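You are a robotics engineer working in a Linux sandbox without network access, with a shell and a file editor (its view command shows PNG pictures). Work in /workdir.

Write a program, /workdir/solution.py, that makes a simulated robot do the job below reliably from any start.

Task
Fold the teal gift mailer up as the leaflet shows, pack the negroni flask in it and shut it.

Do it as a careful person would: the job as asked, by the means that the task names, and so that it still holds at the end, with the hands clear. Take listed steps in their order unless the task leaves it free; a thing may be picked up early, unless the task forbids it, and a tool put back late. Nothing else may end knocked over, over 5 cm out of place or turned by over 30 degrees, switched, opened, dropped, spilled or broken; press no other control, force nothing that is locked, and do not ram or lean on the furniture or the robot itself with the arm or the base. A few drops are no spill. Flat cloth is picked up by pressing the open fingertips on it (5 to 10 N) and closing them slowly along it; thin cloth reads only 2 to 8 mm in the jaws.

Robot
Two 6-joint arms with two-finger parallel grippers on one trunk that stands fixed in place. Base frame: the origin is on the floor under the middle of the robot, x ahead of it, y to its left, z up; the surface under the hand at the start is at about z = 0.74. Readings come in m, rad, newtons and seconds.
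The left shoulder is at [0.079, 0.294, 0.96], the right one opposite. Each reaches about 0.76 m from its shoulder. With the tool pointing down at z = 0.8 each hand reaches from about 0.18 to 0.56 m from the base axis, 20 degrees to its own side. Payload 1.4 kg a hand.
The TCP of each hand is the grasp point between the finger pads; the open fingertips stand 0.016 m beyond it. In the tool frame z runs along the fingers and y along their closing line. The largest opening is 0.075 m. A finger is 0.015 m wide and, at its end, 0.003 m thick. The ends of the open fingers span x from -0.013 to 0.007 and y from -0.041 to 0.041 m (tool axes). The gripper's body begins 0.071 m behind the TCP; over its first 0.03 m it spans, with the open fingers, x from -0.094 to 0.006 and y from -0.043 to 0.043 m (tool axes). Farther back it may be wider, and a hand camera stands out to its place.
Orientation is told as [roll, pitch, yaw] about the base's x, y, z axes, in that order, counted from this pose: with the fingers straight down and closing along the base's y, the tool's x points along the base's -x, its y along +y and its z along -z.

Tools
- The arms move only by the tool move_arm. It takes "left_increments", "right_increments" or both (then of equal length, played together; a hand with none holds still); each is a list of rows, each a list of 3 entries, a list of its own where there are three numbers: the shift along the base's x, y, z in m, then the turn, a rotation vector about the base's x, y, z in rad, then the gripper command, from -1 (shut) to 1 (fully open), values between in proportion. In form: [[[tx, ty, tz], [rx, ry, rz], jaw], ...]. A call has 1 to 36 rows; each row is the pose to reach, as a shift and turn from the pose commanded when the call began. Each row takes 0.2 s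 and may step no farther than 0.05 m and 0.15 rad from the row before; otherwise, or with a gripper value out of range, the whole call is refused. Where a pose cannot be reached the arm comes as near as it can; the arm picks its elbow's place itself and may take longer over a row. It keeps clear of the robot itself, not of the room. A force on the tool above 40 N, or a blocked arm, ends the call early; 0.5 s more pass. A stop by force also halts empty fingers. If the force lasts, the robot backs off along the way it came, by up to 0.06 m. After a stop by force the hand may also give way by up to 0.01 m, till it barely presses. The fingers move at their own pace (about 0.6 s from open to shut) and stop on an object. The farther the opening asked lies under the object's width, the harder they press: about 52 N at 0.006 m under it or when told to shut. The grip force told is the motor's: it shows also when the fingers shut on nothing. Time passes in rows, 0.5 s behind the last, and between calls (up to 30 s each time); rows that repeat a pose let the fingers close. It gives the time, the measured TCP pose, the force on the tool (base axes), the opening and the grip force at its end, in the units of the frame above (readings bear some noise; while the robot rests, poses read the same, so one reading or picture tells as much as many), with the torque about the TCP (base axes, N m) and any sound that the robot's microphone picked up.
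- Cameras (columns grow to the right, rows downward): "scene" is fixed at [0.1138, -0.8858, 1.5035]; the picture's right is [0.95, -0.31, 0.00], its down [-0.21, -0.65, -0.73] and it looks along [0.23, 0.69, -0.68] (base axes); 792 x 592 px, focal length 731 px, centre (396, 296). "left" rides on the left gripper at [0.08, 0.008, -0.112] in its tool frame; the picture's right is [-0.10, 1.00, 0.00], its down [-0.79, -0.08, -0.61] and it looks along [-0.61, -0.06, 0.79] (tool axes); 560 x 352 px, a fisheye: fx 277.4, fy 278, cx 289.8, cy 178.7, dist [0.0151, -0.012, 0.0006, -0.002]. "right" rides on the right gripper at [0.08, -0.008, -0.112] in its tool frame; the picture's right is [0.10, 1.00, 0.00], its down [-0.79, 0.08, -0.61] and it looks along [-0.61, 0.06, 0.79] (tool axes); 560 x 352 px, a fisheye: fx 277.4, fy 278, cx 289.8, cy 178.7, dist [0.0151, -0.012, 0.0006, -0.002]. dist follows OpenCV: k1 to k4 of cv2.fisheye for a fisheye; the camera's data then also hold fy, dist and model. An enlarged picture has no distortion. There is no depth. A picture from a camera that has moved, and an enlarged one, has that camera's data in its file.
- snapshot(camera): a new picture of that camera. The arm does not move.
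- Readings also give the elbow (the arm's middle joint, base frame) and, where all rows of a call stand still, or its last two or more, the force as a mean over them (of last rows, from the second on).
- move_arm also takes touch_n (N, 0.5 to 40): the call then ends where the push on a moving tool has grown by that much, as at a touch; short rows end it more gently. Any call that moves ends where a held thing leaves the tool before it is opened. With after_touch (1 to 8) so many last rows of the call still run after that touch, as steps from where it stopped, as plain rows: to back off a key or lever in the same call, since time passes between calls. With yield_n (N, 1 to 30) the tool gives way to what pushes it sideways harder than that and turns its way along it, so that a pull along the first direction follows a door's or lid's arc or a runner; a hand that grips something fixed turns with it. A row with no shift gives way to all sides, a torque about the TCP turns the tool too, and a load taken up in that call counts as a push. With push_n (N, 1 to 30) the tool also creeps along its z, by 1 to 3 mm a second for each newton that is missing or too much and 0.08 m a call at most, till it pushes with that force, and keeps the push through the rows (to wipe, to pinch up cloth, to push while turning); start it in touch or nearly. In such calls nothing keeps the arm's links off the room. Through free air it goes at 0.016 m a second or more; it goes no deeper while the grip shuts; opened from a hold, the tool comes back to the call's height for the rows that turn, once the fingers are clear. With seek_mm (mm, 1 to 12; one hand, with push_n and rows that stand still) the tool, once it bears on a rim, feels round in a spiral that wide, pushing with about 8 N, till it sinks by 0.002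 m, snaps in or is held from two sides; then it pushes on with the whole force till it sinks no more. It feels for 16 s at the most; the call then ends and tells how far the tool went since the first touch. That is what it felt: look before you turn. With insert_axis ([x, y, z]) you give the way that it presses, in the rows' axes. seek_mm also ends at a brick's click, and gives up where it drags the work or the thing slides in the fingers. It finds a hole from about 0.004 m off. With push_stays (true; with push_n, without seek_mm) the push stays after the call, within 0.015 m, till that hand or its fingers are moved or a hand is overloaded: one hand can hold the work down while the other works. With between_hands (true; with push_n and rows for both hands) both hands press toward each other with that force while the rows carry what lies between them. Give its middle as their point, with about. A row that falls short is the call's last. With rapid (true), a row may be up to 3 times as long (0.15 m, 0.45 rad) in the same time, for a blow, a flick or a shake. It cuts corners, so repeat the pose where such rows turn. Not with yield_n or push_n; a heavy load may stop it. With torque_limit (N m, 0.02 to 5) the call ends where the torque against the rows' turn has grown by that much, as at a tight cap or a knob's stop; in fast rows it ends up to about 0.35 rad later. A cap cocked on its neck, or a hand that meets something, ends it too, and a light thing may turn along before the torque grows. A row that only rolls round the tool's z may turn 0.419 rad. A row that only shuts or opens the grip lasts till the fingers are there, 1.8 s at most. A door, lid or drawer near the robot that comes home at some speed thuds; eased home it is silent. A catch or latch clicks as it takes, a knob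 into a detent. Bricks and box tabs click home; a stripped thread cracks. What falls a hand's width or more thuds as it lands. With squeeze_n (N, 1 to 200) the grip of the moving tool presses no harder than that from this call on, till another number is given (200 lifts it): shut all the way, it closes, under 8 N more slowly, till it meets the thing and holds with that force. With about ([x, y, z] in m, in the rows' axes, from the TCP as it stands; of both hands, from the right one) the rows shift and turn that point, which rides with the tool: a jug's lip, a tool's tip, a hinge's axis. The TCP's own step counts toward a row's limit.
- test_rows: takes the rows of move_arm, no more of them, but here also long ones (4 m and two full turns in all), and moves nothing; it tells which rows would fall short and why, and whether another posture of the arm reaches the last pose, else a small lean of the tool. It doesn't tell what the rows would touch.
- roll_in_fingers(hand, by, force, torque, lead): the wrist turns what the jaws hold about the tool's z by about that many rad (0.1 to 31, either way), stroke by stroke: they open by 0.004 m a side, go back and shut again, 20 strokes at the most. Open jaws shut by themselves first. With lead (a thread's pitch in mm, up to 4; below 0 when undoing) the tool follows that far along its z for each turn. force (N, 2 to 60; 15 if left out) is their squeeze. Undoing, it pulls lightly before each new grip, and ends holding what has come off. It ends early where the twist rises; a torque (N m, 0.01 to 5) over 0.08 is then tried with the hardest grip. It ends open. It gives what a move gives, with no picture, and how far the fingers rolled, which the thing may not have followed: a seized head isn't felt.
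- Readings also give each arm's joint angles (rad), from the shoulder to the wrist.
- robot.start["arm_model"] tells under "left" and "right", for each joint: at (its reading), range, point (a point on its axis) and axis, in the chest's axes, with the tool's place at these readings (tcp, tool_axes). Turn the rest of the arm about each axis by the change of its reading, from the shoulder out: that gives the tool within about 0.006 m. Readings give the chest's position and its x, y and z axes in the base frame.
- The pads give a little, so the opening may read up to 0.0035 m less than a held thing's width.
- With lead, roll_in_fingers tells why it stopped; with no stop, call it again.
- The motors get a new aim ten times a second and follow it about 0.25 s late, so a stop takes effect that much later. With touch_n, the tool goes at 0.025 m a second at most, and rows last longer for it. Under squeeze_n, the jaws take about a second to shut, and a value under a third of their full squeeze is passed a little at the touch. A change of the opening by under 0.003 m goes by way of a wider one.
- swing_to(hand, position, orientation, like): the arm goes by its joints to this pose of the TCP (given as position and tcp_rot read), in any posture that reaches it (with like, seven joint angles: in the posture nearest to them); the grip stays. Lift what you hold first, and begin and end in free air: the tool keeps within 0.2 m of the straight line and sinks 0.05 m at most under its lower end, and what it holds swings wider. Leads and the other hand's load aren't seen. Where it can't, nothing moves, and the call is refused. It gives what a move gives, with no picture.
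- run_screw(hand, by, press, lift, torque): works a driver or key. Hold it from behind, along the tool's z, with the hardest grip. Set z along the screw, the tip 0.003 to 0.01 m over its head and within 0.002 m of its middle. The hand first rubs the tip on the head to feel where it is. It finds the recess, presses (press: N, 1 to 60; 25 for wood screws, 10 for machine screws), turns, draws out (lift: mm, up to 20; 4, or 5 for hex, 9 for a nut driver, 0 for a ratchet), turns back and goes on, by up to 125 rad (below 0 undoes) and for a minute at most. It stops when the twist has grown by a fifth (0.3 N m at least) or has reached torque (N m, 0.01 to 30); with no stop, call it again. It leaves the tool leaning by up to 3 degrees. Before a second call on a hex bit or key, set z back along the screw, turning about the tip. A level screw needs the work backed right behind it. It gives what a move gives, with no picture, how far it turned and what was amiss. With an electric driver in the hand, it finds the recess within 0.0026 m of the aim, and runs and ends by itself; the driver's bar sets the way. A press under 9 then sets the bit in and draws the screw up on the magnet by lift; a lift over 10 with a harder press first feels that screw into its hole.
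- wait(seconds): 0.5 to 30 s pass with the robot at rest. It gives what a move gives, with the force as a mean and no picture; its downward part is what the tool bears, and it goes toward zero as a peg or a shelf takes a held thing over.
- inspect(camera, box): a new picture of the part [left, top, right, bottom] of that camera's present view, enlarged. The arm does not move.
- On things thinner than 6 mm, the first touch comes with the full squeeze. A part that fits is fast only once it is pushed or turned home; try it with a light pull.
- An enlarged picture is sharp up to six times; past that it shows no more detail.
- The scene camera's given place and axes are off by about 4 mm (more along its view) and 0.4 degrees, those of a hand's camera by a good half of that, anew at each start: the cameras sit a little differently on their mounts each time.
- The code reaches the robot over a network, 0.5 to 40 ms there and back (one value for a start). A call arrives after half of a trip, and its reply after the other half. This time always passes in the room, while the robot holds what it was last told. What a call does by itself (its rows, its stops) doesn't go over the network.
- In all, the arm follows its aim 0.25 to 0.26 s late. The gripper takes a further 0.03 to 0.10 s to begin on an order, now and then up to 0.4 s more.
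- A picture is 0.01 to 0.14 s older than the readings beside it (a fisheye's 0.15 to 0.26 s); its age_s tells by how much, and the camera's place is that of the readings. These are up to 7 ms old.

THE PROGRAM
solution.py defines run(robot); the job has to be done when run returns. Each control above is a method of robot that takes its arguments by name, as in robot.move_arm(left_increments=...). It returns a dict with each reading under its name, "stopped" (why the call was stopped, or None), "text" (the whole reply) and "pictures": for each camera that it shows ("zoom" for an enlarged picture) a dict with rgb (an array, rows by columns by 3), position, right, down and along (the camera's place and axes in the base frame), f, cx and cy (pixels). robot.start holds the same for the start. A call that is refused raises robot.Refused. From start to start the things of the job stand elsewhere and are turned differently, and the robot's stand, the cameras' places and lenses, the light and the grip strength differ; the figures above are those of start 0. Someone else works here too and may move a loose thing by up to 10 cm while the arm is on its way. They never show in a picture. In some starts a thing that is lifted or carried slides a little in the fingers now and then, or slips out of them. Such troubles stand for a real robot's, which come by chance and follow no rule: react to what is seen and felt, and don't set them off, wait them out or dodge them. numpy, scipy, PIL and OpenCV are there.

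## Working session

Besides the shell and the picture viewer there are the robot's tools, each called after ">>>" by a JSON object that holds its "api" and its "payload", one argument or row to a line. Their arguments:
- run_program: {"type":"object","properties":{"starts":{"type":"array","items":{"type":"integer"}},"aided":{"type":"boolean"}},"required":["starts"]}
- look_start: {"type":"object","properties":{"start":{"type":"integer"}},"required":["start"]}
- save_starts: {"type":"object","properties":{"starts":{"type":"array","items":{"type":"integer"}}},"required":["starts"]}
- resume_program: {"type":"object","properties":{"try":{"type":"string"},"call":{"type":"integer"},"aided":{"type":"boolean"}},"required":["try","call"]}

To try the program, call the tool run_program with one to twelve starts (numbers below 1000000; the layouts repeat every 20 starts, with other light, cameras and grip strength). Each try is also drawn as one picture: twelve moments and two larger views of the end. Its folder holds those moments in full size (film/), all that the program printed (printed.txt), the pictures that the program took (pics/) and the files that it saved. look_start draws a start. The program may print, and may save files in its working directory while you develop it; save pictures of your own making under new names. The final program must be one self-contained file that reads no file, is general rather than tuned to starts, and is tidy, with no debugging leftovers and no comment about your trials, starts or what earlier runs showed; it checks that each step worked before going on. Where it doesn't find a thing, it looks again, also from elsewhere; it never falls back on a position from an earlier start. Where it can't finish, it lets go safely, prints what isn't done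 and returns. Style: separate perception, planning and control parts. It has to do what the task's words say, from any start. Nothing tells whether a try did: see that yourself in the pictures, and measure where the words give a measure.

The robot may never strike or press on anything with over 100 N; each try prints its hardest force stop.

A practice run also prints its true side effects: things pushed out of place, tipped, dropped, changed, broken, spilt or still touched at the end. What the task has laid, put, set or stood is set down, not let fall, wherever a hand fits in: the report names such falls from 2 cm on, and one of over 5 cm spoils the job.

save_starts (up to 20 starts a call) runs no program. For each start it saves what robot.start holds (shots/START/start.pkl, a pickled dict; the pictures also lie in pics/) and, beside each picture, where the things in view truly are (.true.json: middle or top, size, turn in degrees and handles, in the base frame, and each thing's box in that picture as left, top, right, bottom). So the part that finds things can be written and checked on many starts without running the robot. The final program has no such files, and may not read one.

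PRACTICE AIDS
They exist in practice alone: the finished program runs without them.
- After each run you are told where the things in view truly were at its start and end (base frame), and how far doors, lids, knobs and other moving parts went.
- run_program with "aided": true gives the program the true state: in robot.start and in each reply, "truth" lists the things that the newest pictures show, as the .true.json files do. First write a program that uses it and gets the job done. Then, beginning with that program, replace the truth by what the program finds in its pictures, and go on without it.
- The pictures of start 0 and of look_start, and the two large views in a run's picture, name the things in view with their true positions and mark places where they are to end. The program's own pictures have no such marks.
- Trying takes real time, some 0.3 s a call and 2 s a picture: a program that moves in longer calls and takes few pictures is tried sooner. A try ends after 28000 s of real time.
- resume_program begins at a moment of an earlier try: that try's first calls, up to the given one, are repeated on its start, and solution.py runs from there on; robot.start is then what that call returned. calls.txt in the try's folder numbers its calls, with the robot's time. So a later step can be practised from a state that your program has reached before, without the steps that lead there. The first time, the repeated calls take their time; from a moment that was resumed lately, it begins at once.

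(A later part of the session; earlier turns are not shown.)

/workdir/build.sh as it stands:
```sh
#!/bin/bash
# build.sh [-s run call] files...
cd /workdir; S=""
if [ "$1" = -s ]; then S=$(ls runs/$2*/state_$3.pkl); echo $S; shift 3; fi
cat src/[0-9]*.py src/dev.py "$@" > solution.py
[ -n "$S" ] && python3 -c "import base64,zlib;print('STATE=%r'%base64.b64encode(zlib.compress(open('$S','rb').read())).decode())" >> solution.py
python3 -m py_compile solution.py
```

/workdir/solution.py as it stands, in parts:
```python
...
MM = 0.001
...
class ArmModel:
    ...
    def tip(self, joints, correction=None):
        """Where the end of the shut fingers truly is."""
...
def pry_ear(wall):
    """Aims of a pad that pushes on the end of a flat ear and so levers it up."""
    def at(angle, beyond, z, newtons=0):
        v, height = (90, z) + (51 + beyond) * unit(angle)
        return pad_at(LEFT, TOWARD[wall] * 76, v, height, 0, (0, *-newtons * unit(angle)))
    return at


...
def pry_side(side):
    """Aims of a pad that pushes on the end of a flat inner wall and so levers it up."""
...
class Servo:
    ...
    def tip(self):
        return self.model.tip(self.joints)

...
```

```bash
cd /workdir && awk '/#### step 9/{f=1} f' runs/090_start69/dev.txt | sed 's/roll_over>//' | cut -c1-190 | grep -v "turn_joints\|feel_down" | sed -n 12,66p
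```

```text
244 pry_side_up  l[-5,155,59] e[-2,6,-4] F[4,2,-0] o30.1 B72/72 | Linner=52 Louter=6.2 (379,48,-1.0) 
246 pry_side_up  l[-1,200,57] e[2,1,-0] F[-3,-0,1] o29.9 B72/72 | Linner=26 Ltop=4.7 Louter=-0.0 (379,48,-1.0) 
## 248 fit (378,50,-1.0) front=84 back=71 Lfear=76 Lbear=81 Ltop=15 Linner=16 Rfear=75 Rbear=83 a=0.88 0s
##   true (-1,2,0.0) Rwing=1.1 Rfear=79 Lfear=82 Ltop=4.7 Linner=26
249 roll_over  l[-20,227,19] e[-2,1,-1] F[-0,-0,2] o0.0 B72/72/72 |  (379,48,-1.0) 
250 push  l[-18,220,9] e[0,-1,0] F[-1,0,2] o0.0 B72/72/72 |  (379,48,-1.0) 
251 push  l[-18,193,9] e[0,-0,1] F[2,2,-2] o0.0 B72/72 |  (379,48,-1.0) 
252 push  l[-17,187,29] e[1,0,0] F[2,2,-3] o0.0 B72/72 | Linner=31 Ltop=7.5 Louter=6.0 (379,49,-1.0) 
253 push  l[-18,167,56] e[0,2,-0] F[3,1,-2] o0.0 B72/72 | Linner=40 Ltop=12 Louter=20 (379,49,-1.0) 
254 push  l[-18,131,81] e[0,-1,1] F[-1,2,-2] o0.0 B72/72 | Linner=45 Ltop=14 Louter=46 (379,49,-1.0) 
255 push  l[-17,106,87] e[-0,-3,1] F[-0,1,-1] o17.7 B72/72 | Linner=41 Ltop=12 front=83 Lfear=86 Louter=72 (379,49,-1.0) 
256 push  l[-17,88,85] e[0,-2,1] F[-4,1,2] o36.1 B72/72 | Lfear=89 Louter=90 Lbear=89 (379,49,-1.0) 
257 push  l[-17,82,68] e[-0,3,1] F[-3,1,2] o52.2 B72/72 | Ltop=20 Linner=64 Lbear=92 (379,49,-1.0) 
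258 push  l[-17,77,50] e[1,0,0] F[-3,3,3] o50.1 B72/72 | Linner=93 (379,49,-1.0) 
259 prop>let_go  r[-28,64,91] e[2,-1,1] F[0,-0,-4] o0.0 B72/72/72 |  (379,49,-1.0) 
260 prop  r[-30,91,39] e[1,-0,-2] F[0,0,2] o2.1 B74/73 | Rfear=89 Ltop=18 (380,48,-1.0) 
261 prop  r[-10,89,32] e[10,-2,1] F[-3,-1,12] o2.1 B72/72 | Linner=94 front=92 (395,52,-1.0) 
262 prop>let_go  r[-34,105,90] e[1,-1,-0] F[2,2,-0] o39.6 B72/72 | Ltop=15 Rfear=79 Lbear=89 front=87 (395,52,-1.0) 
263 prop  r[34,90,42] e[-0,-1,-1] F[-2,0,2] o1.8 B74/73 | Rbear=88 (396,51,-1.0) 
264 prop  r[18,93,31] e[-5,2,-3] F[3,1,7] o2.1 B86/86 | Rbear=86 back=86 (395,49,-4.0) 
265 ease_back_wall  r[23,94,35] e[3,1,1] F[-2,-4,2] o1.8 B84/84 | back=82 (396,49,-3.0) 
266 ease_back_wall  r[20,92,35] e[0,-1,1] F[-1,-2,4] o1.8 B82/82 |  (395,49,-4.0) 
267 push  l[-17,81,39] e[1,2,-0] F[1,1,2] o40.3 B84/82 | Linner=114 (395,49,-4.0) 
268 push  l[-19,83,29] e[-1,1,-1] F[0,-0,3] o32.4 B82/82 | Linner=128 (394,48,-4.0) 
269 pinch_side>push  l[-20,81,20] e[-2,2,-0] F[-1,2,4] o32.4 B82/81 | Linner=133 front=84 (394,49,-4.0) 
270 pinch_side>push  l[-20,78,10] e[-2,1,-0] F[0,1,4] o38.0 B82/82 | Linner=130 front=80 (394,48,-3.0) 
271 pinch_side  l[-22,92,9] e[-4,2,-1] F[-0,-0,-0] o8.5 B84/83 | Rbear=89 Linner=124 Ltop=56 (393,48,-2.0) 
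272 latch_side  l[-22,91,9] e[-4,1,-1] F[2,0,-2] o9.2 B84/83 | Linner=121 Ltop=58 (393,48,-2.0) 
273 latch_side  l[-24,93,2] e[-6,4,-3] F[-3,2,30] o9.2 B83/83 |  (392,48,-2.0) 
274 latch_side  l[-20,91,9] e[-2,2,-1] F[1,0,0] o13.3 B82/83 | Ltop=55 (392,49,-2.0) 
275 latch_side  l[-21,92,9] e[-3,2,-1] F[-3,2,0] o8.5 B82/82 | Ltop=58 (391,49,-2.0) 
276 latch_side>ease_back_wall  r[26,93,38] e[4,1,1] F[-4,-2,0] o1.8 B83/82 |  (394,48,-1.0) 
277 latch_side>ease_back_wall  r[23,91,37] e[2,-0,1] F[-1,-1,0] o1.8 B83/82 |  (393,47,-1.0) 
278 latch_side  l[-21,91,9] e[-3,1,-1] F[2,-2,-2] o8.5 B83/82 |  (392,47,-1.0) 
279 latch_side  l[-26,94,2] e[-8,4,-3] F[-3,0,31] o8.5 B82/82 |  (391,46,-2.0) 
280 latch_side  l[-20,90,9] e[-2,1,-1] F[-0,0,-2] o13.1 B82/82 | Ltop=56 (391,48,-2.0) 
281 latch_side  l[-22,91,10] e[-4,1,-0] F[-1,1,-1] o8.5 B82/82 | Ltop=58 (390,48,-2.0) 
282 latch_side>ease_back_wall  r[25,92,39] e[5,1,2] F[-2,-2,0] o2.1 B83/83 |  (394,46,0.0) 
283 latch_side>ease_back_wall  r[24,92,39] e[3,1,2] F[-1,-1,-0] o1.8 B83/82 |  (393,47,0.0) 
284 latch_side  l[-21,90,9] e[-3,1,-1] F[-2,0,2] o8.5 B83/82 |  (392,47,-1.0) 
285 latch_side  l[-27,95,0] e[-9,5,-5] F[-5,1,33] o8.5 B82/82 |  (390,46,-2.0) 
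286 latch_side  l[-20,91,10] e[-2,2,-0] F[1,-1,0] o13.3 B82/81 | Linner=118 (390,49,-3.0) 
287 latch_side  l[-21,91,9] e[-3,1,-1] F[-1,1,1] o8.5 B82/81 | Linner=121 (390,47,-3.0) 
288 latch_side>ease_back_wall  r[16,93,35] e[4,1,5] F[4,1,3] o1.8 B82/81 |  (389,47,-3.0) 
289 latch_side>ease_back_wall  r[15,92,34] e[3,-1,4] F[2,-2,8] o1.8 B82/82 |  (389,47,-3.0) 
290 latch_side  l[-21,92,9] e[-3,3,-1] F[-4,3,1] o8.5 B82/82 |  (389,47,-3.0) 
291 latch_side  l[-26,95,1] e[-8,5,-4] F[-4,3,34] o8.5 B82/81 | Ltop=61 (388,48,-3.0) 
292 latch_side  l[-20,91,11] e[-2,2,1] F[-1,-1,-2] o12.6 B82/82 | Ltop=56 (389,48,-3.0) 
293 latch_side  l[-20,91,9] e[-2,2,-1] F[-4,3,0] o8.5 B82/82 | Ltop=59 (389,48,-3.0) 
294 latch_side  l[-22,92,6] e[-4,3,1] F[-8,5,22] o8.5 B82/82 |  (389,47,-3.0) 
295 latch_side  l[-21,92,5] e[-3,2,0] F[-5,3,15] o9.2 B82/82 |  (389,47,-3.0) 
296 latch_side  l[-32,88,91] e[3,-2,1] F[1,1,-2] o59.6 B84/84 | Linner=72 Lfear=82 Ltop=34 Louter=52 Lbear=83 (392,48,-4.0) 
297 let_go  r[-2,106,90] e[1,-2,0] F[2,2,-1] o40.3 B78/78 | Rbear=85 (392,48,-4.0) 
298 seat_side>travel  l[-16,89,65] e[-0,-0,1] F[-4,2,1] o0.0 r[-81,140,136] e[-1,-0,1] F[0,1,-2] o75.0 B79/78/78 | Linner=81 back=77 (397,48,-6.0) 
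300 seat_side>hold>bear>bear  l[-17,85,61] e[-1,-3,-2] F[-4,-2,21] o0.0 B79/77/77 | Louter=56 Lbear=94 (397,48,-6.0) 
```

```bash
cd /workdir && for d in runs/090_start{44,51,62,63,67,69,72,74,76} runs/089_start{48,58,55}; do echo $d; awk '/#### step 9/{f=1} /#### step 10/{f=0} f' $d/dev.txt | grep -E "prop |ease_back|pinch_side " | grep -v latch| head -7 | sed -E 's/roll_over>//; s/ (L|R)(top|inner|outer|fear|bear)=[0-9.]*//g; s/ o[0-9.]+//; s/^[0-9]+ //' | awk 'NR==1{print "   from",$NF} NR==2||NR==4||NR==6||NR==7{print "  ",$0}' | cut -c1-110; done; awk '/#### step 9/{f=1} f' runs/090_start69/dev.txt | grep -E "prop |pinch_side|^## [0-9]+ fit" | grep -v latch| sed -n '10,40p' |  sed -E 's/roll_over>//; s/ (R)(top|inner|outer|fear|bear)=[0-9.]*//g' | cut -c1-150
```

```text
runs/090_start44
   from (372,15,0.0)
   prop  r[-24,93,34] e[-4,2,3] F[-4,-1,19] B74/74 | front=92 (372,15,0.0) 
   prop  r[20,91,31] e[-3,-0,-3] F[2,3,2] B92/91/90 | back=92 (373,15,0.0) 
   ease_back_wall  r[22,90,34] e[-0,-0,0] F[-1,-2,1] B88/87/86 |  (373,15,0.0) 
   pinch_side  l[-18,88,10] e[0,-2,-0] F[-2,2,1] B88/87 | (373,13,0.0) 
runs/090_start51
   from (381,46,0.0)
   prop  r[-11,90,32] e[9,-1,0] F[-2,-2,11] B74/74 | front=92 (392,49,0.0) 
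   prop  r[19,92,30] e[-4,1,-4] F[1,2,3] B91/91 | (391,48,-2.0) 
   ease_back_wall  r[21,91,33] e[0,-1,0] F[1,1,4] B87/88 | (392,48,-2.0) 
   pinch_side  l[-20,88,11] e[-2,-2,1] F[-2,0,-1] B88/88 | (392,44,-1.0) 
runs/090_start62
   from (369,48,0.0)
   prop  r[-14,91,32] e[6,-0,1] F[-4,-0,11] B74/73 | front=92 (380,50,-2.0) 
   prop  r[19,92,30] e[-4,1,-4] F[2,2,2] B91/91 | (380,51,-3.0) 
   ease_back_wall  r[21,93,33] e[-0,1,0] F[-3,-3,4] B88/88 | (380,51,-3.0) 
   pinch_side  l[-21,89,10] e[-3,-1,-0] F[-0,0,1] B88/87 | front=83 (379,46,-1.0) 
runs/090_start63
   from (381,51,0.0)
   prop  r[-15,91,33] e[5,0,1] F[-4,-1,14] B74/73 | front=92 (388,53,1.0) 
   prop  r[18,93,30] e[-4,2,-4] F[2,2,2] B90/90 | (388,51,-1.0) 
   ease_back_wall  r[21,92,33] e[0,-1,1] F[1,0,2] B86/86 |  (388,51,-1.0) 
   pinch_side  l[-19,89,9] e[-1,-1,-1] F[-2,1,2] B86/86 | (389,50,-1.0) 
runs/090_start67
   from (383,52,-1.0)
   prop  r[-17,91,33] e[3,-0,1] F[-3,-1,14] B74/73 | front=92 (389,54,1.0) 
   prop  r[18,92,30] e[-4,1,-4] F[2,3,2] B91/90 | (390,52,-1.0) 
   ease_back_wall  r[20,92,33] e[-1,0,0] F[-2,-4,2] B87/86 | (390,52,-2.0) 
   pinch_side  l[-20,89,9] e[-2,-1,-1] F[-1,-1,0] B86/86 | (390,50,-1.0) 
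runs/090_start69
   from (380,48,-1.0)
   prop  r[-10,89,32] e[10,-2,1] F[-3,-1,12] B72/72 | front=92 (395,52,-1.0) 
   prop  r[18,93,31] e[-5,2,-3] F[3,1,7] B86/86 | back=86 (395,49,-4.0) 
   ease_back_wall  r[20,92,35] e[0,-1,1] F[-1,-2,4] B82/82 |  (395,49,-4.0) 
   pinch_side  l[-22,92,9] e[-4,2,-1] F[-0,-0,-0] B84/83 | (393,48,-2.0) 
runs/090_start72
   from (382,48,-1.0)
   prop  r[-12,91,33] e[8,-0,1] F[-4,-2,13] B74/73 | front=92 (391,50,2.0) 
   prop  r[19,92,31] e[-4,1,-3] F[2,2,6] B90/90 | (392,46,-1.0) 
   ease_back_wall  r[20,92,33] e[-0,-0,-0] F[0,1,3] B85/86 | (391,46,-1.0) 
   pinch_side  l[-20,89,10] e[-2,-1,-0] F[1,-0,0] B86/85 | (392,45,-1.0) 
runs/090_start74
   from (375,43,0.0)
   prop  r[-15,90,33] e[5,-1,2] F[-3,-0,15] B74/73 | front=92 (385,45,-1.0) 
   prop  r[17,93,29] e[-6,2,-5] F[2,2,2] B90/90 | (383,44,-3.0) 
   ease_back_wall  r[19,94,31] e[0,0,-0] F[-1,-0,5] B86/87 |  (383,45,-3.0) 
   pinch_side  l[-20,89,9] e[-2,-1,-1] F[-2,1,0] B86/87 | (383,40,-1.0) 
runs/090_start76
   from (381,46,0.0)
   prop  r[-13,88,34] e[7,-3,2] F[-4,0,17] B74/74 | front=92 (396,49,-2.0) 
   prop  r[18,94,30] e[-5,3,-4] F[1,1,2] B92/92 | back=91 (395,48,-5.0) 
   ease_back_wall  r[19,93,34] e[-0,-0,1] F[-2,-3,1] B88/87 |  (395,48,-6.0) 
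   pinch_side  l[-19,88,10] e[-1,-2,-0] F[-4,0,2] B86/88 | (390,42,-2.0) 
runs/089_start48
   from (379,42,-1.0)
   prop  r[-9,90,34] e[11,-1,2] F[-2,-1,14] B76/75 | front=92 (395,47,2.0) 
   prop  r[20,93,33] e[-3,2,-1] F[1,0,10] B85/85 | (396,42,-2.0) 
   ease_back_wall  r[23,91,37] e[1,-2,1] F[1,0,3] B80/81 |  (396,43,-2.0) 
   pinch_side  l[-20,89,9] e[-2,-0,-1] F[-1,1,1] B82/82 | (395,39,-1.0) 
runs/089_start58
   from (397,-55,0.0)
   prop  r[-23,92,33] e[-3,1,2] F[-5,-1,15] B74/74 | front=92 (397,-54,0.0) 
   prop  r[20,91,31] e[-3,0,-3] F[-0,0,4] B90/90/89 | back=91 (397,-53,1.0) 
   ease_back_wall  r[24,92,34] e[1,0,0] F[-4,-1,3] B86/86/85 |  (397,-53,1.0) 
   ## FAIL 283 roll_side>pinch_side an arm was stopped on its way
runs/089_start55
   from (376,56,0.0)
   prop  r[-11,89,33] e[9,-2,1] F[-3,-1,13] B74/74 | front=92 (392,59,-1.0) 
   prop  r[16,93,31] e[-7,2,-4] F[1,-0,9] B90/90 | back=88 (390,57,-4.0) 
   ease_back_wall  r[17,95,33] e[-1,1,-0] F[-3,-3,-1] B86/85 |  (389,57,-5.0) 
   pinch_side  l[-17,89,11] e[1,-1,1] F[-3,3,2] B86/85 | (387,53,-3.0) 
## 305 fit (397,49,-6.4) front=79 back=76 Lfear=77 Lbear=80 Louter=48 Ltop=42 Linner=65 a=0.81 2s
## 311 fit (378,48,-1.1) front=84 back=76 Lfear=77 Lbear=78 Louter=48 Ltop=41 Linner=65 Rwing=-3.2 a=0.82 1s
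## 314 fit (378,47,-1.1) front=84 back=76 Lfear=77 Lbear=78 Louter=47 Ltop=45 Linner=61 a=0.85 1s
326 prop  r[-33,92,39] e[-2,1,-2] F[0,-1,3] o2.1 B76/76 | (378,44,-1.0) 
327 prop  r[-13,93,32] e[7,2,1] F[-2,-4,13] o2.1 B76/76 | Linner=92 Ltop=36 front=92 (387,47,4.0) 
329 prop  r[33,89,42] e[-2,-2,-1] F[-2,-2,2] o2.1 B76/75 | (388,44,2.0) 
330 prop  r[16,93,30] e[-7,2,-4] F[2,2,6] o1.8 B92/93 | Ltop=39 Louter=82 (385,41,1.0) 
335 pinch_side>push  l[-18,79,20] e[-0,-1,-0] F[-2,2,0] o32.2 B88/88 | Linner=107 Ltop=47 (384,42,0.0) 
336 pinch_side>push  l[-20,76,9] e[-2,-0,-1] F[1,-0,3] o38.4 B88/88 | Ltop=44 (384,42,0.0) 
337 pinch_side  l[-18,91,10] e[-0,1,-0] F[-2,1,-1] o8.5 B88/88 | Louter=90 Linner=122 Ltop=57 (385,44,-1.0) 
## 371 fit (386,49,-3.5) front=83 back=76 Lfear=77 Lbear=77 Louter=49 Ltop=41 Linner=64 a=0.86 2s
## 377 fit (378,47,-1.0) front=84 back=76 Lfear=77 Lbear=77 Lwing=3.1 Louter=47 Ltop=41 Linner=65 Rwing=-4.0 a=0.79 1s
## 380 fit (378,46,-1.0) front=84 back=76 Lfear=78 Lbear=77 Louter=47 Ltop=38 Linner=69 a=0.84 1s
392 prop  r[-33,92,38] e[-2,1,-2] F[-1,-2,1] o2.1 B76/75 | (378,43,-1.0) 
393 prop  r[-13,93,32] e[7,2,1] F[-4,-3,13] o2.3 B76/75 | Linner=91 front=92 (387,46,4.0) 
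395 prop  r[33,91,41] e[-2,0,-1] F[-2,-1,2] o2.1 B76/76 | Ltop=36 (392,44,1.0) 
396 prop  r[17,94,29] e[-6,3,-5] F[1,1,5] o1.8 B92/92 | Ltop=39 Louter=83 (389,41,0.0) 
401 pinch_side>push  l[-19,77,19] e[-1,-2,-1] F[1,0,3] o32.0 B88/88 |  (389,41,-1.0) 
402 pinch_side>push  l[-19,74,9] e[-1,-2,-1] F[-1,1,2] o38.0 B88/88 |  (389,41,-1.0) 
403 pinch_side  l[-20,90,9] e[-2,0,-1] F[-2,1,-1] o8.3 B88/87 | Louter=90 Linner=122 Ltop=57 (388,43,-1.0) 
## 437 fit (394,48,-6.8) front=83 back=76 Lfear=77 Lbear=77 Louter=49 Ltop=42 Linner=66 Rwing=-3.1 a=0.86 2s
```

```bash
cd /workdir && awk '/^def pry_ear/{f=1} /^def roll_push/{f=0} f' src/50_plan.py | grep -v '^$' | cut -c1-130; for d in runs/090_start{44,51,62,63,67,69,72,74,76} runs/089_start{48,58,55}; do awk '/#### step 4/{f=1} /#### step 5/{f=0} f' $d/dev.txt | grep -E "^[0-9]+ (pry |raise_wall)" | sed -n '2,3p;5,6p' | sed -E 's/^[0-9]+ (pry|raise_wall) //; s/ o[0-9.]+//; s/\([-0-9,.]*\)//; s/\|//' | tr '\n' ' ' | tr -s ' '; echo; done; grep "## cal" runs/090_start65/dev.txt; ls runs/090_start65/film | head -20
```

```text
def pry_ear(wall):
    """Aims of a pad that pushes on the end of a flat ear and so levers it up."""
    def at(angle, beyond, z, newtons=0):
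        v, height = (90, z) + (51 + beyond) * unit(angle)
        return pad_at(LEFT, TOWARD[wall] * 76, v, height, 0, (0, *-newtons * unit(angle)))
    return at
def side_wall_point(outer, bend, along, z=1.3):
    """(v, z) on an inner wall; bend is its angle to the outer wall."""
    return (93.2, z) + 55.1 * unit(outer) + 6.9 * unit(outer + bend / 2) + along * unit(outer + bend)
def pry_side(side):
    """Aims of a pad that pushes on the end of a flat inner wall and so levers it up."""
    def at(bend, beyond, z, newtons=0):
        outer = min(bend / 10, 4)
        return pad_at(side, -2, *side_wall_point(outer, bend, 54.6 + beyond, z), -8 - bend / 7,
                      (0, *-newtons * unit(outer + bend)))
    return at
def under_ear(wall, reach, angle):
    return aim(LEFT, TOWARD[wall] * 76, *((79.4, 10.6) + reach * unit(angle)), (0, 0, 45), 30)
def fork_ear(wall, angle, ear, slant, reach, height, opening, above=0):
    """Jaws astride a wall's left ear, slanted in the ear's plane toward the wall's top."""
    frame = panel_frames({wall: angle, (wall + " ear", LEFT): ear})[wall + " ear", LEFT]
    along, closing = -np.r_[unit(slant)[::-1] * (TOWARD[wall], 1), 0], np.array([0, 0, -1.0])
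    spot = np.array([TOWARD[wall] * (54 + height), 90 + reach, 1.3 + above]) * MM
    return Aim(frame @ pose(np.c_[cross(closing, along), closing, along], spot), opening * MM)
class WallStroke:
    """Raising a wall by its left ear.
    Each key holds the wall's angle, the ear's, the fingers' slant, and the shift
    and turn of the mailer from its place that keep the wrist within its range.
    The slant changes only while ear and wall are in line: else it would spin the mailer.
    """
    GRIP = {"front": (14, 28), "back": (20, 25)}
    RISE = {"front": [(0, 50, 17, 22, 0), (50, 40, 16, 14, 0), (93, -8, 17, 2, 0), (97, -8, 68, -10, 0),
                      (130, -4, 68, -25, 0)],
            "back": [(0, 48, 10, -10, 0), (50, 42, 10, -20, 0), (92, 4, 18, -8, -3), (100, 0, 38, -3, -5),
                     (125, 0, 38, 7, -5), (158, 0, 38, 17, -14)]}
    EASE = {"front": [(95, 0, 68, -10, 0), (72, 0, 68, 0, 0)],
            "back": [(120, 0, 38, 7, -5), (86, 0, 38, -3, 0)]}
    HOLD = {"front": (-30, 30, (90, 0, 25)), "back": (24, 20, (90, -17, 22))}
    def __init__(self, wall, mailer, place):
        self.wall, self.mailer, self.place = wall, mailer, place
    def fork(self):
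        """From under the raised ear to astride it."""
        _, ear, slant = self.RISE[self.wall][0][:3]
        return ([under_ear(self.wall, *key) for key in ((43, 5), (43, 14), (43, 26), (42, 38), (41, 47))]
                + [fork_ear(self.wall, 0, *key, 24, 9) for key in (
                    (50, 3, 30, 24), (ear, slant / 2, 24, 26), (ear, slant, *self.GRIP[self.wall]))])
    def clamp(self):
        return fork_ear(self.wall, *self.RISE[self.wall][0][:3], *self.GRIP[self.wall], 0)
    def at(self, angle, ear, slant, ahead, turn, opening=0, off=0):
        corner = shift(TOWARD[self.wall] * 0.054, 0.1, 0)
        goal = on_table(self.place + (ahead * MM, 0, 0)) @ corner @ delta(np.r_[[0] * 5, turn * DEG]) @ inv(corner)
        grip = self.GRIP[self.wall] + 12 * unit(self.RISE[self.wall][0][2]) + (off - 12) * unit(slant)
        fork = fork_ear(self.wall, angle, ear, slant, *grip, opening).moved(
            inv(self.mailer.frame) @ blend(self.mailer.frame, goal, min(angle / 60, 1)))
        lowest = min(apply(frame, solid.corners)[:, 2].min()
                     for name, (solid, frame) in hand_solids(fork.tip, fork.opening).items() if name[-1] != 0)
        return fork.moved(shift(0, 0, max(0, 0.013 - lowest)))
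    def through(self, keys):
        return [self.at(*key) for a, b in zip(keys, keys[1:]) for key in np.linspace(a, b, 5)[1:]]
    def rise(self):
        return self.through(self.RISE[self.wall])
    def ease(self):
        last = self.EASE[self.wall][-1]
        return (self.through(self.RISE[self.wall][-1:] + self.EASE[self.wall])
                + [self.at(*last, 26), self.at(*last, 26, 55)])
def front_push(angle, height=42, before=3.5, newtons=0):
    """A fingertip on the outside of the front wall."""
    u, z = (54, 1.3) + height * unit(angle) + before * unit(angle - 90)
    ahead, down = newtons * unit(angle - 90)
    return aim(LEFT, -u, 20, z, (90, np.interp(angle, (60, 110), (-22, -30)), 35), 0, (ahead, 0, -down))
def ear_return():
    """A fingertip's way down behind the left front ear, out with it, and up."""
    return [aim(LEFT, u, v, z, (90, -10, 30)) for u, v, z in ((-32, 126, 80), (-32, 126, 28), (-79, 122, 28),
                                                               (-76, 122, 75))]
def front_grip(angle, height, opening, lift=0):
    """Jaws astride the front wall."""
    u, z = (54, lift) + height * unit(angle)
    return aim(LEFT, -u, 28, z, (90, angle - 88, 10), opening)
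def ear_ways(side, wall):
    """A fingertip's ways to an upright ear, round with it, and out again."""
    def at(angle, reach, z, lean):
        tilt = 0.17 if wall == "back" else 0.05
        v, inward = reach * unit(angle)
        return aim(side, TOWARD[wall] * (54 + z * tilt - inward), 90 + v, z + inward * tilt, lean)
    angles = (-8, 25, 55, 85, 110, 130, 140) if wall == "back" else (-8, 25, 55, 85, 108, 124, 128)
    if wall == "back":
        leans = [(15, 0, 57), (20, -15, 55), (45, -28, 47), (75, -28, 40)] + [(90, -25, 37)] * 3
        come = [aim(side, 0, 170, 90, (15, -10, 45)), aim(side, 70, 175, 45, (15, -5, 56)),
                at(-38, 42, 26, leans[0])]
        leave = [aim(side, 24, 85, 30, leans[-1]), aim(side, 20, 130, 35, (90, -15, 37))]
    else:
        leans = [(90, back, 35) for back in (-8, -8, -5, 0, 0, 0, 0)]
        come = [aim(side, -85, 125, 85, (90, -5, 30)), at(-45, 42, 26, (90, -12, 35))]
        leave = [aim(side, -25, 85, 30, leans[-1]), aim(side, -20, 130, 35, leans[-1])]
    return (come, [at(angle, 32, 25, lean) for angle, lean in zip(angles, leans)],
            leave + [aim(side, -12, 135, 88, (90, -3, 30))])
 l[-77,122,4] e[-1,-0,2] F[-3,11,7] l[-77,115,31] e[-1,3,-1] F[1,8,1] Lfear=33 l[-79,138,14] e[-3,1,-1] F[-2,0,1] l[-91,94,15] e[-9,2,-3] F[1,0,-3] Lfear=43 
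 l[-75,122,3] e[1,-0,2] F[1,9,3] l[-75,116,30] e[1,4,-2] F[1,7,2] Lfear=31 l[-78,137,15] e[-2,0,0] F[0,1,2] l[-90,94,15] e[-8,2,-2] F[1,1,-1] Lfear=45 
 l[-76,123,4] e[0,1,2] F[0,8,9] l[-76,116,31] e[0,4,-2] F[3,8,1] Lfear=32 l[-78,138,13] e[-2,1,-1] F[-0,1,1] l[-90,94,16] e[-8,2,-2] F[1,1,-2] Lfear=44 
 l[-75,121,4] e[1,-1,3] F[-0,9,8] l[-76,115,30] e[0,3,-1] F[-1,8,0] Lfear=31 l[-78,140,13] e[-2,2,-2] F[0,0,1] l[-91,96,15] e[-9,3,-3] F[-1,1,3] Lfear=42 
 l[-75,121,3] e[1,-1,2] F[-3,10,5] l[-75,115,30] e[1,2,-2] F[0,6,-0] Lfear=32 l[-77,139,15] e[-1,2,-0] F[1,1,1] l[-83,98,22] e[-1,6,4] F[2,1,-4] Lfear=45 
 l[-76,123,4] e[-0,0,2] F[1,11,9] l[-76,116,32] e[-0,3,-1] F[1,8,1] Lfear=33 l[-79,138,14] e[-3,1,-1] F[-1,0,1] l[-89,93,15] e[-7,1,-3] F[1,0,-1] Lfear=44 
 l[-76,122,2] e[-0,-1,2] F[-2,11,6] l[-76,115,29] e[-0,3,-2] F[3,8,2] Lfear=31 l[-79,137,14] e[-3,-0,-1] F[0,0,1] l[-91,94,15] e[-9,2,-3] F[1,1,-4] Lfear=44 
 l[-75,123,5] e[1,0,2] F[1,10,6] l[-75,116,31] e[1,3,-1] F[1,9,2] Lfear=32 l[-78,138,14] e[-2,1,-1] F[-0,1,2] l[-87,94,16] e[-5,2,-2] F[2,1,-2] Lfear=44 
 l[-75,122,4] e[1,-0,2] F[-1,10,6] l[-75,116,31] e[1,3,-2] F[1,8,2] Lfear=31 l[-78,139,13] e[-2,2,-2] F[-2,0,1] l[-90,95,15] e[-8,3,-3] F[1,1,-3] Lfear=42 
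 l[-76,125,4] e[-0,2,2] F[0,11,7] l[-77,117,31] e[-1,5,-2] F[1,7,-0] Lfear=32 l[-78,138,14] e[-2,1,-0] F[0,0,1] l[-91,95,15] e[-9,3,-3] F[1,1,-3] Lfear=44 
 l[-76,122,4] e[-0,-1,2] F[-1,11,5] l[-76,116,30] e[-0,3,-2] F[0,7,1] Lfear=30 l[-80,141,12] e[-4,4,-3] F[-0,4,5] l[-90,95,14] e[-8,3,-3] F[2,-0,-3] Lfear=43 
 l[-76,121,3] e[-0,-1,2] F[-2,9,6] l[-77,114,31] e[-1,2,-0] F[-0,7,1] Lfear=33 l[-79,138,14] e[-3,1,-1] F[0,1,1] l[-90,94,16] e[-8,2,-2] F[1,2,-3] Lfear=43 
## cal 3 (247,55,-11.4)
## cal 5 (249,54,-11.3)
## cal 7 (246,53,-11.2)
## cal 15 (383,42,0.6)
00_0s.png
01_9s.png
02_30s.png
03_41s.png
04_53s.png
05_68s.png
06_82s.png
07_101s.png
08_114s.png
09_131s.png
10_158s.png
11_165s.png
```

View /workdir/runs/090_start65/film.png

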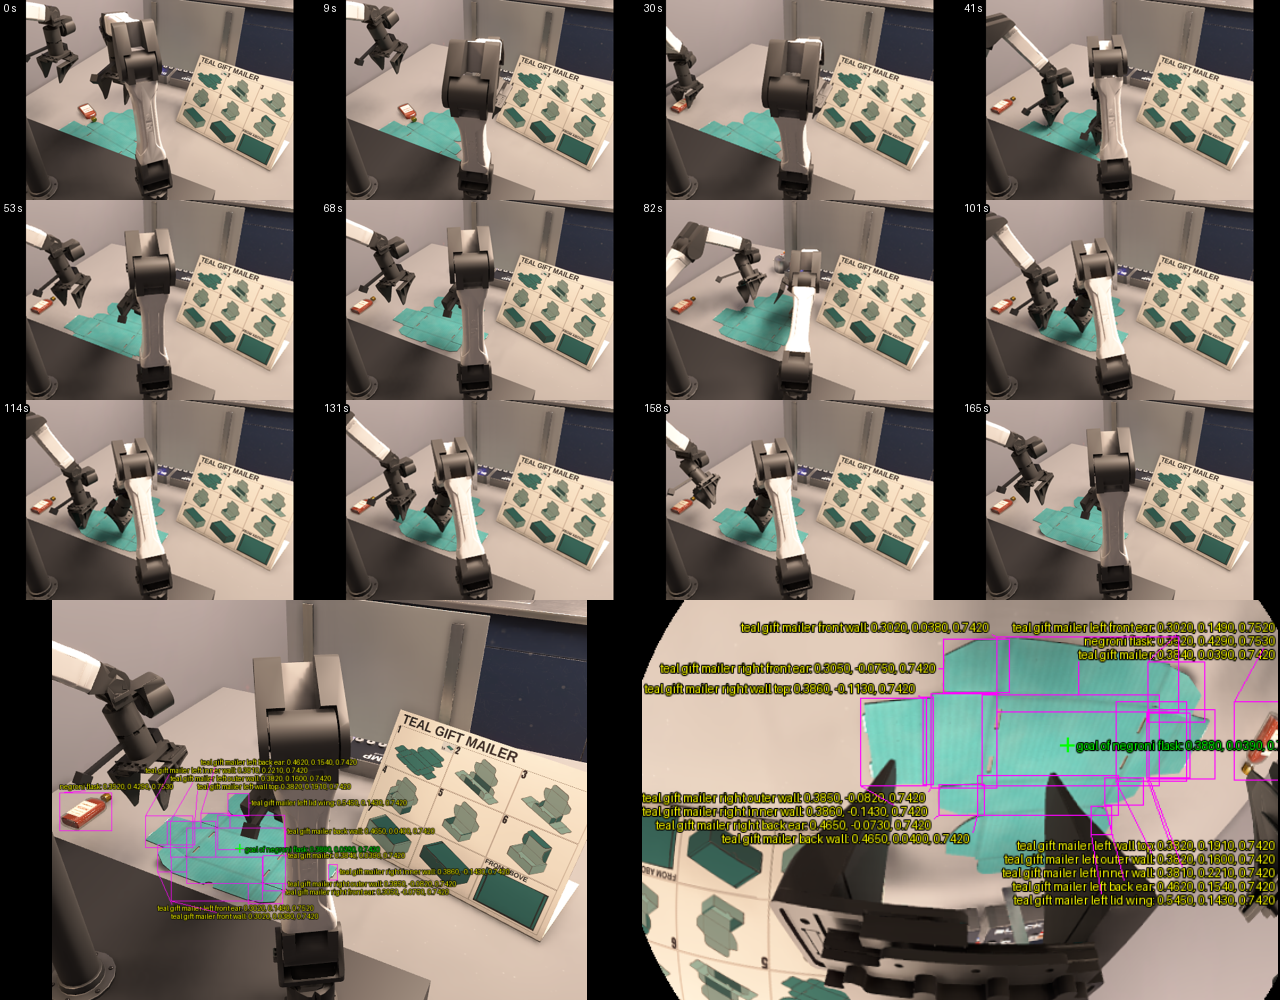

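```bash
cd /workdir && awk '$1>=326 && $1<=352' runs/090_start69/dev.txt | grep -v "^[#=]" | sed -E 's/roll_over>//; s/latch_side>//; s/ (R)(top|inner|outer|fear|bear)=[0-9.]*//g' | cut -c1-140 | awk 'NR<=14||/front|Ltop/'; echo; for d in runs/090_start{44,51,62,63,67,69,72,74,76} runs/089_start{48,58,55,46,57,59}; do echo -n "${d#runs/} "; awk '/#### step 9/{f=1} /#### step 10/{f=0} f' $d/dev.txt | grep -E "^## [0-9]+ fit" | head -1 | grep -o "front=[0-9]* back=[0-9]*" | tr '\n' ' '; awk '/#### step 9/{f=1} /#### step 10|seat_side/{f=0} f' $d/dev.txt | grep -E "^[0-9]+ " | grep -oE "front=[0-9]*|Ltop=[0-9]*|pinch_side |latch_side>ease" | tr '\n' ' ' | sed 's/Ltop=/t/g; s/front=/F/g; s/latch_side>ease/e/g'; echo; done; for d in runs/090_start{44,51,62,63,67,72,74,76} runs/089_start{44,48,58,55,46,57,59}; do echo -n "${d#runs/} "; awk '/#### step 10/{f=1} f' $d/dev.txt | grep -E "^## [0-9]+ fit" | head -1 | grep -oE "(front|Rfear|Rbear)=[0-9]*" | tr '\n' ' ';  awk '/#### step 10/{exit} 1' $d/dev.txt | grep -E "^[0-9]+ " | grep -o "Rfear=[0-9]*" | tail -1 | tr '\n' ' '; awk '/#### step 10/{f=1} f' $d/dev.txt | grep -E "^[0-9]+ roll_over>push" | head -6 | tail -4 | grep -oE "(Rtop|Router|Rinner)=[0-9]*|^[0-9]" | tr '\n' ' ' | sed 's/Rtop=/t/g; s/Router=/O/g; s/Rinner=/i/g; s/\b[345] /| /g'; echo; done; ./build.sh; python3 -c "
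from solution import *
print(pry_ear('front')(0,3,0).tip[:3,3],pry_side(1)(0,3,0).tip[:3,3])"
```

```text
326 prop  r[-33,92,39] e[-2,1,-2] F[0,-1,3] o2.1 B76/76 | (378,44,-1.0) 
327 prop  r[-13,93,32] e[7,2,1] F[-2,-4,13] o2.1 B76/76 | Linner=92 Ltop=36 front=92 (387,47,4.0) 
328 prop>let_go  r[-34,105,89] e[1,-2,-1] F[2,2,-1] o40.3 B76/76/75 | front=87 (386,47,4.0) 
329 prop  r[33,89,42] e[-2,-2,-1] F[-2,-2,2] o2.1 B76/75 | (388,44,2.0) 
330 prop  r[16,93,30] e[-7,2,-4] F[2,2,6] o1.8 B92/93 | Ltop=39 Louter=82 (385,41,1.0) 
331 ease_back_wall  r[20,94,35] e[2,1,2] F[-2,-3,2] o1.8 B89/90 |  (386,41,1.0) 
332 ease_back_wall  r[17,94,33] e[-1,1,1] F[-2,-2,0] o1.8 B89/89 |  (384,41,1.0) 
333 push  l[-17,78,39] e[1,-1,1] F[0,0,2] o40.0 B88/88 | Linner=94 (383,41,0.0) 
334 push  l[-18,81,31] e[-0,-1,1] F[-2,1,3] o32.2 B88/88 | Linner=104 Ltop=44 Louter=87 back=88 (384,42,0.0) 
335 pinch_side>push  l[-18,79,20] e[-0,-1,-0] F[-2,2,0] o32.2 B88/88 | Linner=107 Ltop=47 (384,42,0.0) 
336 pinch_side>push  l[-20,76,9] e[-2,-0,-1] F[1,-0,3] o38.4 B88/88 | Ltop=44 (384,42,0.0) 
337 pinch_side  l[-18,91,10] e[-0,1,-0] F[-2,1,-1] o8.5 B88/88 | Louter=90 Linner=122 Ltop=57 (385,44,-1.0) 
338 latch_side  l[-18,90,10] e[-0,-0,-0] F[-1,2,-1] o9.0 B88/88 | Linner=120 Ltop=59 (385,44,-1.0) 
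339 latch_side  l[-20,90,4] e[-2,1,-1] F[-4,1,28] o9.2 B90/89 | Lbear=90 (385,44,-1.0) 
340 latch_side  l[-17,90,10] e[1,1,-0] F[0,-0,-3] o12.6 B90/89 | Ltop=56 (385,45,-1.0) 
341 latch_side  l[-19,90,11] e[-1,1,1] F[-1,1,-0] o8.5 B90/89 | Ltop=59 (385,45,-1.0) 
345 latch_side  l[-23,91,1] e[-5,2,-4] F[-3,2,28] o9.0 B88/86 | Ltop=61 (384,44,-1.0) 
346 latch_side  l[-18,89,10] e[-0,0,-0] F[0,-1,-4] o13.1 B88/86 | Ltop=56 (384,44,-1.0) 
347 latch_side  l[-19,90,9] e[-1,0,-1] F[-4,2,0] o8.5 B88/86 | Ltop=59 (384,45,-1.0) 
351 latch_side  l[-25,93,0] e[-7,3,-5] F[-4,2,31] o9.0 B88/84 | Ltop=61 (383,43,-1.0) 
352 latch_side  l[-19,89,10] e[-1,-0,0] F[-0,-0,-4] o13.3 B86/84 | Ltop=56 (382,45,-1.0) 

090_start44 front=83 back=73 F85 t28 t47 t23 t28 t39 t44 t38 F83 t59 t61 F92 F87 t79 t92 t97 pinch_side  t73 t82 
090_start51 front=81 back=74 F83 t27 t49 t24 t29 t42 t47 t43 F80 t40 t52 t62 F92 F85 t79 t92 pinch_side  t71 t81 
090_start62 front=82 back=75 F83 t19 t23 t8 t12 t17 t19 t16 F79 t31 t53 t55 F92 F85 t69 t84 t92 t90 pinch_side  t70 F83 t80 t78 e e t80 
090_start63 front=82 back=73 F83 t23 t45 t21 t23 t27 t39 t42 t36 F80 t55 t60 F92 F85 t80 t92 t94 pinch_side  t72 t80 
090_start67 front=82 back=72 F84 t23 t49 t24 t28 t40 t48 t42 F81 t58 F92 F86 t60 t79 t93 t95 pinch_side  t71 t81 
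090_start69 front=84 back=71 F86 t17 t4 t7 t12 t14 t12 F83 t20 t18 F92 t15 F87 F84 F80 pinch_side  t56 t58 t55 t58 e e t56 t58 e e e e t61 t56 t59 t34 
090_start72 front=84 back=73 F84 t22 t42 t19 t24 t33 t39 t36 F81 t34 t51 t61 F92 F86 t84 t92 t97 pinch_side  t70 t80 
090_start74 front=84 back=74 F86 t22 t44 t21 t26 t37 t41 t35 F81 t58 F92 F88 t60 t77 t90 t98 pinch_side  t72 t81 F85 
090_start76 front=83 back=73 F84 t27 t48 t23 t28 t38 t45 t40 t60 F81 F92 t62 F86 t80 t95 F84 pinch_side  t73 t79 e e 
089_start48 front=84 back=74 F86 t19 t32 t14 t18 t26 t23 F84 t25 t48 t62 F92 F88 t68 t74 t78 F85 F82 pinch_side  t70 t66 t68 e e t65 t67 e e t63 t65 e e t70 t42 
089_start58 front=84 back=72 F86 t22 t51 t25 t29 t42 t50 F84 t47 F80 t44 t59 F92 F88 t76 t98 pinch_side  t70 F86 pinch_side  t77 e e t80 
089_start55 front=83 back=74 F84 t25 t49 t24 t29 t41 t49 t42 F82 t59 F92 F86 t62 t79 t94 t91 F84 pinch_side  t69 t77 F82 e e e e e e t80 
089_start46 front=81 back=73 F84 t25 t50 t24 t29 t42 t48 t45 F79 t42 t59 F92 F86 t61 t82 t94 t96 pinch_side  t72 t82 
089_start57 front=80 back=74 F82 t28 t46 t22 t24 t28 t40 t46 t41 F80 t53 t59 F92 F84 t77 t85 t89 pinch_side  t72 t80 
089_start59 front=84 back=74 F86 t20 t40 t18 t22 t32 t39 t35 F83 t52 t62 F92 F88 t83 t97 pinch_side  t71 t81 
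090_start44 front=88 Rfear=72 Rbear=81 Rfear=77 | t30 O8 | i9 t45 O14 | t74 O22 | i O4 t37 
090_start51 front=88 Rfear=75 Rbear=81 Rfear=81 | i3 t30 O7 | i6 t41 O19 | i9 t47 O43 | i6 t40 O70 
090_start62 front=88 Rfear=75 Rbear=81 Rfear=80 | i4 t31 O5 | i7 t43 O18 | i11 t51 O42 | i7 t45 O68 
090_start63 front=88 Rfear=79 Rbear=82 Rfear=83 2 t28 O9 2 i8 t36 O22 | t34 O53 | i5 t29 O76 
090_start67 front=88 Rfear=77 Rbear=82 Rfear=80 | t30 O8 | i7 t40 O19 | t43 O46 | t38 O72 
090_start72 front=88 Rfear=78 Rbear=83 Rfear=85 | i5 t29 O6 | i9 t42 O18 | O47 | i7 t38 O72 
090_start74 front=88 Rfear=77 Rbear=82 Rfear=83 | i4 t30 O7 | i7 t39 O20 | t41 O48 | t35 O72 
090_start76 front=87 Rfear=71 Rbear=81 Rfear=76 | i4 t28 O8 | i9 t39 O18 | t46 O43 | t40 O70 
089_start44 front=89 Rfear=73 Rbear=80 Rfear=78 | i5 t28 O7 | i11 t42 O16 | t49 O40 | t42 O68 
089_start48 front=87 Rfear=67 Rbear=82 Rfear=73 | i6 t30 O6 | i12 t45 O14 | t55 O38 | t51 O63 
089_start58 front=88 Rfear=80 Rbear=82 Rfear=86 | i5 t31 O6 | i9 t42 O19 | t46 O43 | t42 O67 
089_start55 front=87 Rfear=78 Rbear=83 Rfear=83 | i3 t29 O8 | i7 t40 O19 | t42 O48 | i5 t37 O73 
089_start46 front=88 Rfear=76 Rbear=81 Rfear=83 | i3 t29 O7 | i7 t41 O19 | t46 O44 | t38 O72 
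089_start57 front=87 Rfear=79 Rbear=84 Rfear=83 | t26 O9 | i8 t35 O22 | i6 t30 O54 | t26 O77 
089_start59 front=89 Rfear=77 Rbear=82 Rfear=83 | i3 t30 O8 | i7 t40 O19 | t46 O44 | t38 O70 
[-0.1  0.1  0. ] [-0.   0.2  0. ]
```

```bash
cd /workdir && python3 -c "
from solution import *
print(pry_ear('front')(0,3,0).tip[:3,3]/MM,pry_side(1)(0,3,0).tip[:3,3]/MM)"; grep -n "def pad_at" -A6 src/50_plan.py; for d in runs/090_start{44,51,62,63,67,69,72,74,76} runs/089_start{44,48,58,55,46,57,59}; do echo -n "${d#runs/} "; awk '/#### step 8/{f=1} /#### step 9/{f=0} f' $d/dev.txt | grep -E "^## [0-9]+ fit" | tail -1 | grep -oE "(Rfear|Rbear)=[0-9]*" | tr '\n' ' ';  awk '/#### step 9/{exit} 1' $d/dev.txt | grep -E "^[0-9]+ " | grep -o "Rfear=[0-9]*" | tail -1 | tr '\n' ' '; awk '/#### step 7/{f=1} /#### step 8/{f=0} f' $d/dev.txt | grep -E "^## [0-9]+ fit" | tail -1 | grep -oE "(Lfear|Lbear)=[0-9]*" | tr '\n' ' ';  awk '/#### step 8/{exit} 1' $d/dev.txt | grep -E "^[0-9]+ " | grep -o "Lfear=[0-9]*" | tail -1 | tr '\n' ' '; echo -n " touch "; grep -B1 -E "^[0-9]+ [a-z_>]*pry  " $d/dev.txt | grep "pry>feel_down" | grep -oE " [lr]\[[-0-9,]*\]" | sed -E 's/\[.*,/ /; s/\]//' | tr -d '\n'; echo -n " | "; grep -B1 -E "^[0-9]+ roll_over>pry_side_up  " $d/dev.txt | grep "pry  " | head -2 | grep -oE " e\[[-0-9,]*\] F\[[-0-9,]*\]|(inner|top|outer)=[0-9]*" | tr '\n' ' '; echo; done; grep -n "placed\|\.moved(self.mailer.frame)" src/70_job.py; grep -n "J\.\|job\." dry.py | head
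```

```text
[-76.  129.3   3.5] [ -2.2 198.1   4.1]
133:def pad_at(side, u, v, z, back=0, force=(0, 0, 0)):
134-    """Half-open jaws with the outer pad's edge at v and its lowest corner at z."""
135-    goal = aim(side, u, v, z, (0, back, 12), 30, force)
136-    turn = goal.tip[:3, :3]
137-    lowest = min((turn @ (x, side * y, 0))[2] for x in (-5, 4) for y in (15, 17))
138-    return goal.moved(shift(*-np.r_[(turn @ (0, side * 15, 0))[:2], lowest] * MM))
139-
090_start44 Rfear=74 Rbear=82 Rfear=77 Lfear=79 Lbear=83 Lfear=82  touch  l 3 l 3 l 4 r 2 |  e[-2,0,-4] F[3,4,0] inner=18 top=28  e[-1,2,-3] F[5,-3,-0] inner=15 top=20 outer=4 
090_start51 Rfear=79 Rbear=84 Rfear=81 Lfear=75 Lbear=80 Lfear=79  touch  l 2 l 2 l 3 r 2 |  e[-1,0,-3] F[4,6,2] inner=17 top=27  e[-1,3,-3] F[5,-3,1] inner=15 top=20 outer=3 
090_start62 Rfear=79 Rbear=82 Rfear=80 Lfear=74 Lbear=80 Lfear=78  touch  l 4 l 3 l 4 r 5 |  e[-1,3,-3] F[2,7,1] inner=24 top=19  e[-2,5,-5] F[4,-5,2] inner=15 top=21 outer=3 
090_start63 Rfear=84 Rbear=84 Rfear=83 Lfear=74 Lbear=79 Lfear=79  touch  l 2 l 2 l 3 r 4 |  e[-0,0,-4] F[4,5,-1] inner=15 top=23 outer=2  e[-0,3,-4] F[4,-4,0] inner=14 top=15 outer=6 
090_start67 Rfear=80 Rbear=83 Rfear=80 Lfear=75 Lbear=80 Lfear=79  touch  l 3 l 2 l 3 r 2 |  e[-2,1,-4] F[5,4,-0] inner=15 top=23 outer=4  e[-0,3,-4] F[2,-6,-1] inner=15 top=17 outer=4 
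090_start69 Rfear=76 Rbear=83 Rfear=79 Lfear=75 Lbear=81 Lfear=82  touch  l 4 l 4 l 4 |  e[-1,4,-5] F[2,7,2] inner=26 top=17 
090_start72 Rfear=84 Rbear=84 Rfear=85 Lfear=74 Lbear=81 Lfear=79  touch  l 2 l 2 l 3 r 6 |  e[-2,1,-4] F[3,6,1] inner=21 top=22  e[-1,4,-4] F[6,-5,-0] inner=15 top=20 outer=3 
090_start74 Rfear=80 Rbear=84 Rfear=83 Lfear=75 Lbear=83 Lfear=79  touch  l 4 l 3 l 4 r 3 |  e[-2,2,-4] F[3,7,1] inner=19 top=22  e[-2,4,-4] F[6,-4,0] inner=15 top=16 outer=5 
090_start76 Rfear=74 Rbear=83 Rfear=76 Lfear=80 Lbear=81 Lfear=82  touch  l 4 l 3 l 3 l 4 r 2 |  e[-1,1,-4] F[3,6,1] inner=18 top=27  e[-1,2,-4] F[4,-6,-0] inner=15 top=17 outer=5 
089_start44 Rfear=75 Rbear=80 Rfear=78 Lfear=75 Lbear=83 Lfear=79  touch  l 3 l 3 l 4 r 1 |  e[-3,1,-4] F[4,4,-0] inner=18 top=27  e[-0,1,-4] F[4,-5,1] inner=15 top=25 
089_start48 Rfear=76 Rbear=83 Rfear=82 Lfear=75 Lbear=83 Lfear=82  touch  l 4 l 3 l 5 r 5 |  e[-2,2,-4] F[4,5,1] inner=25 top=19  e[-2,1,-5] F[4,-3,-0] inner=15 top=26 
089_start58 Rfear=83 Rbear=84 Rfear=86 Lfear=71 Lbear=80 Lfear=76  touch  l 3 l 3 l -1 r 2 |  e[-2,3,-4] F[2,6,0] inner=16 top=22  e[-2,-1,-2] F[1,-5,-1] inner=15 top=25 outer=4 
089_start55 Rfear=85 Rbear=84 Rfear=87 Lfear=75 Lbear=79 Lfear=82  touch  l 2 l 2 l 3 r 5 |  e[-1,2,-4] F[4,6,1] inner=16 top=25  e[-2,4,-4] F[4,-4,-1] inner=15 inner=95 top=17 outer=4 
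089_start46 Rfear=84 Rbear=84 Rfear=83 Lfear=71 Lbear=80 Lfear=77  touch  l 1 l 1 l 2 r 3 |  e[-1,1,-4] F[4,5,1] inner=15 top=25  e[0,2,-3] F[5,-3,0] inner=15 top=22 outer=3 
089_start57 Rfear=84 Rbear=85 Rfear=83 Lfear=78 Lbear=80 Lfear=80  touch  l 4 l 2 l 4 r 5 |  e[-1,-1,-2] F[4,4,-0] inner=15 top=28  e[-1,2,-4] F[4,-4,-0] inner=13 top=14 outer=7 
089_start59 Rfear=83 Rbear=83 Rfear=83 Lfear=75 Lbear=80 Lfear=81  touch  l 4 l 4 l -1 r 4 |  e[-0,2,-3] F[4,7,1] inner=21 top=20  e[-1,4,-5] F[2,-6,-0] inner=15 top=17 outer=4 
30:    def placed(self, ways):
31:        return {s: [goal.moved(self.mailer.frame) for goal in aims] for s, aims in ways.items()}
34:        self.motion.path(self.placed(ways), *speeds, **options)
40:        self.motion.follow(self.placed(ways), most)
43:        self.motion.swing({s: goal.moved(self.mailer.frame) for s, goal in goals.items()})
13:    free=set(names)&{'swing','travel','lift'};cs=J.mailer.folded(W if 'survey' in names and 'carry' not in names and 'raise_side' not in names else {}).solids();R.n+=1;R.t+=count*.2+.5
38:J=Job(R());_s=[J.sight(J.motion.view(d,st)) for d in(0,1,-1)];TB=Table(_s[1:],Mailer(m),F[0])
43:S.find_blank=lambda s:m if step<1 else J.mailer.place
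65:    for d,c in pickle.load(open('cors.pkl','rb'))[os.environ['COR']].items(): J.arms[d].correction=c
66:for step,(name,fn,a) in enumerate(J.steps()):
70:print('dry done',k,R.n,round(R.t),(J.places.flat-FLAT_PLACE)/MM,F[0][:2,3]/MM,round(np.arctan2(F[0][1,0],F[0][0,0])/DEG),[(round(np.arctan2(e[1],e[0])/DEG),round(e[2]/MM)) for e in TB.edges])
```

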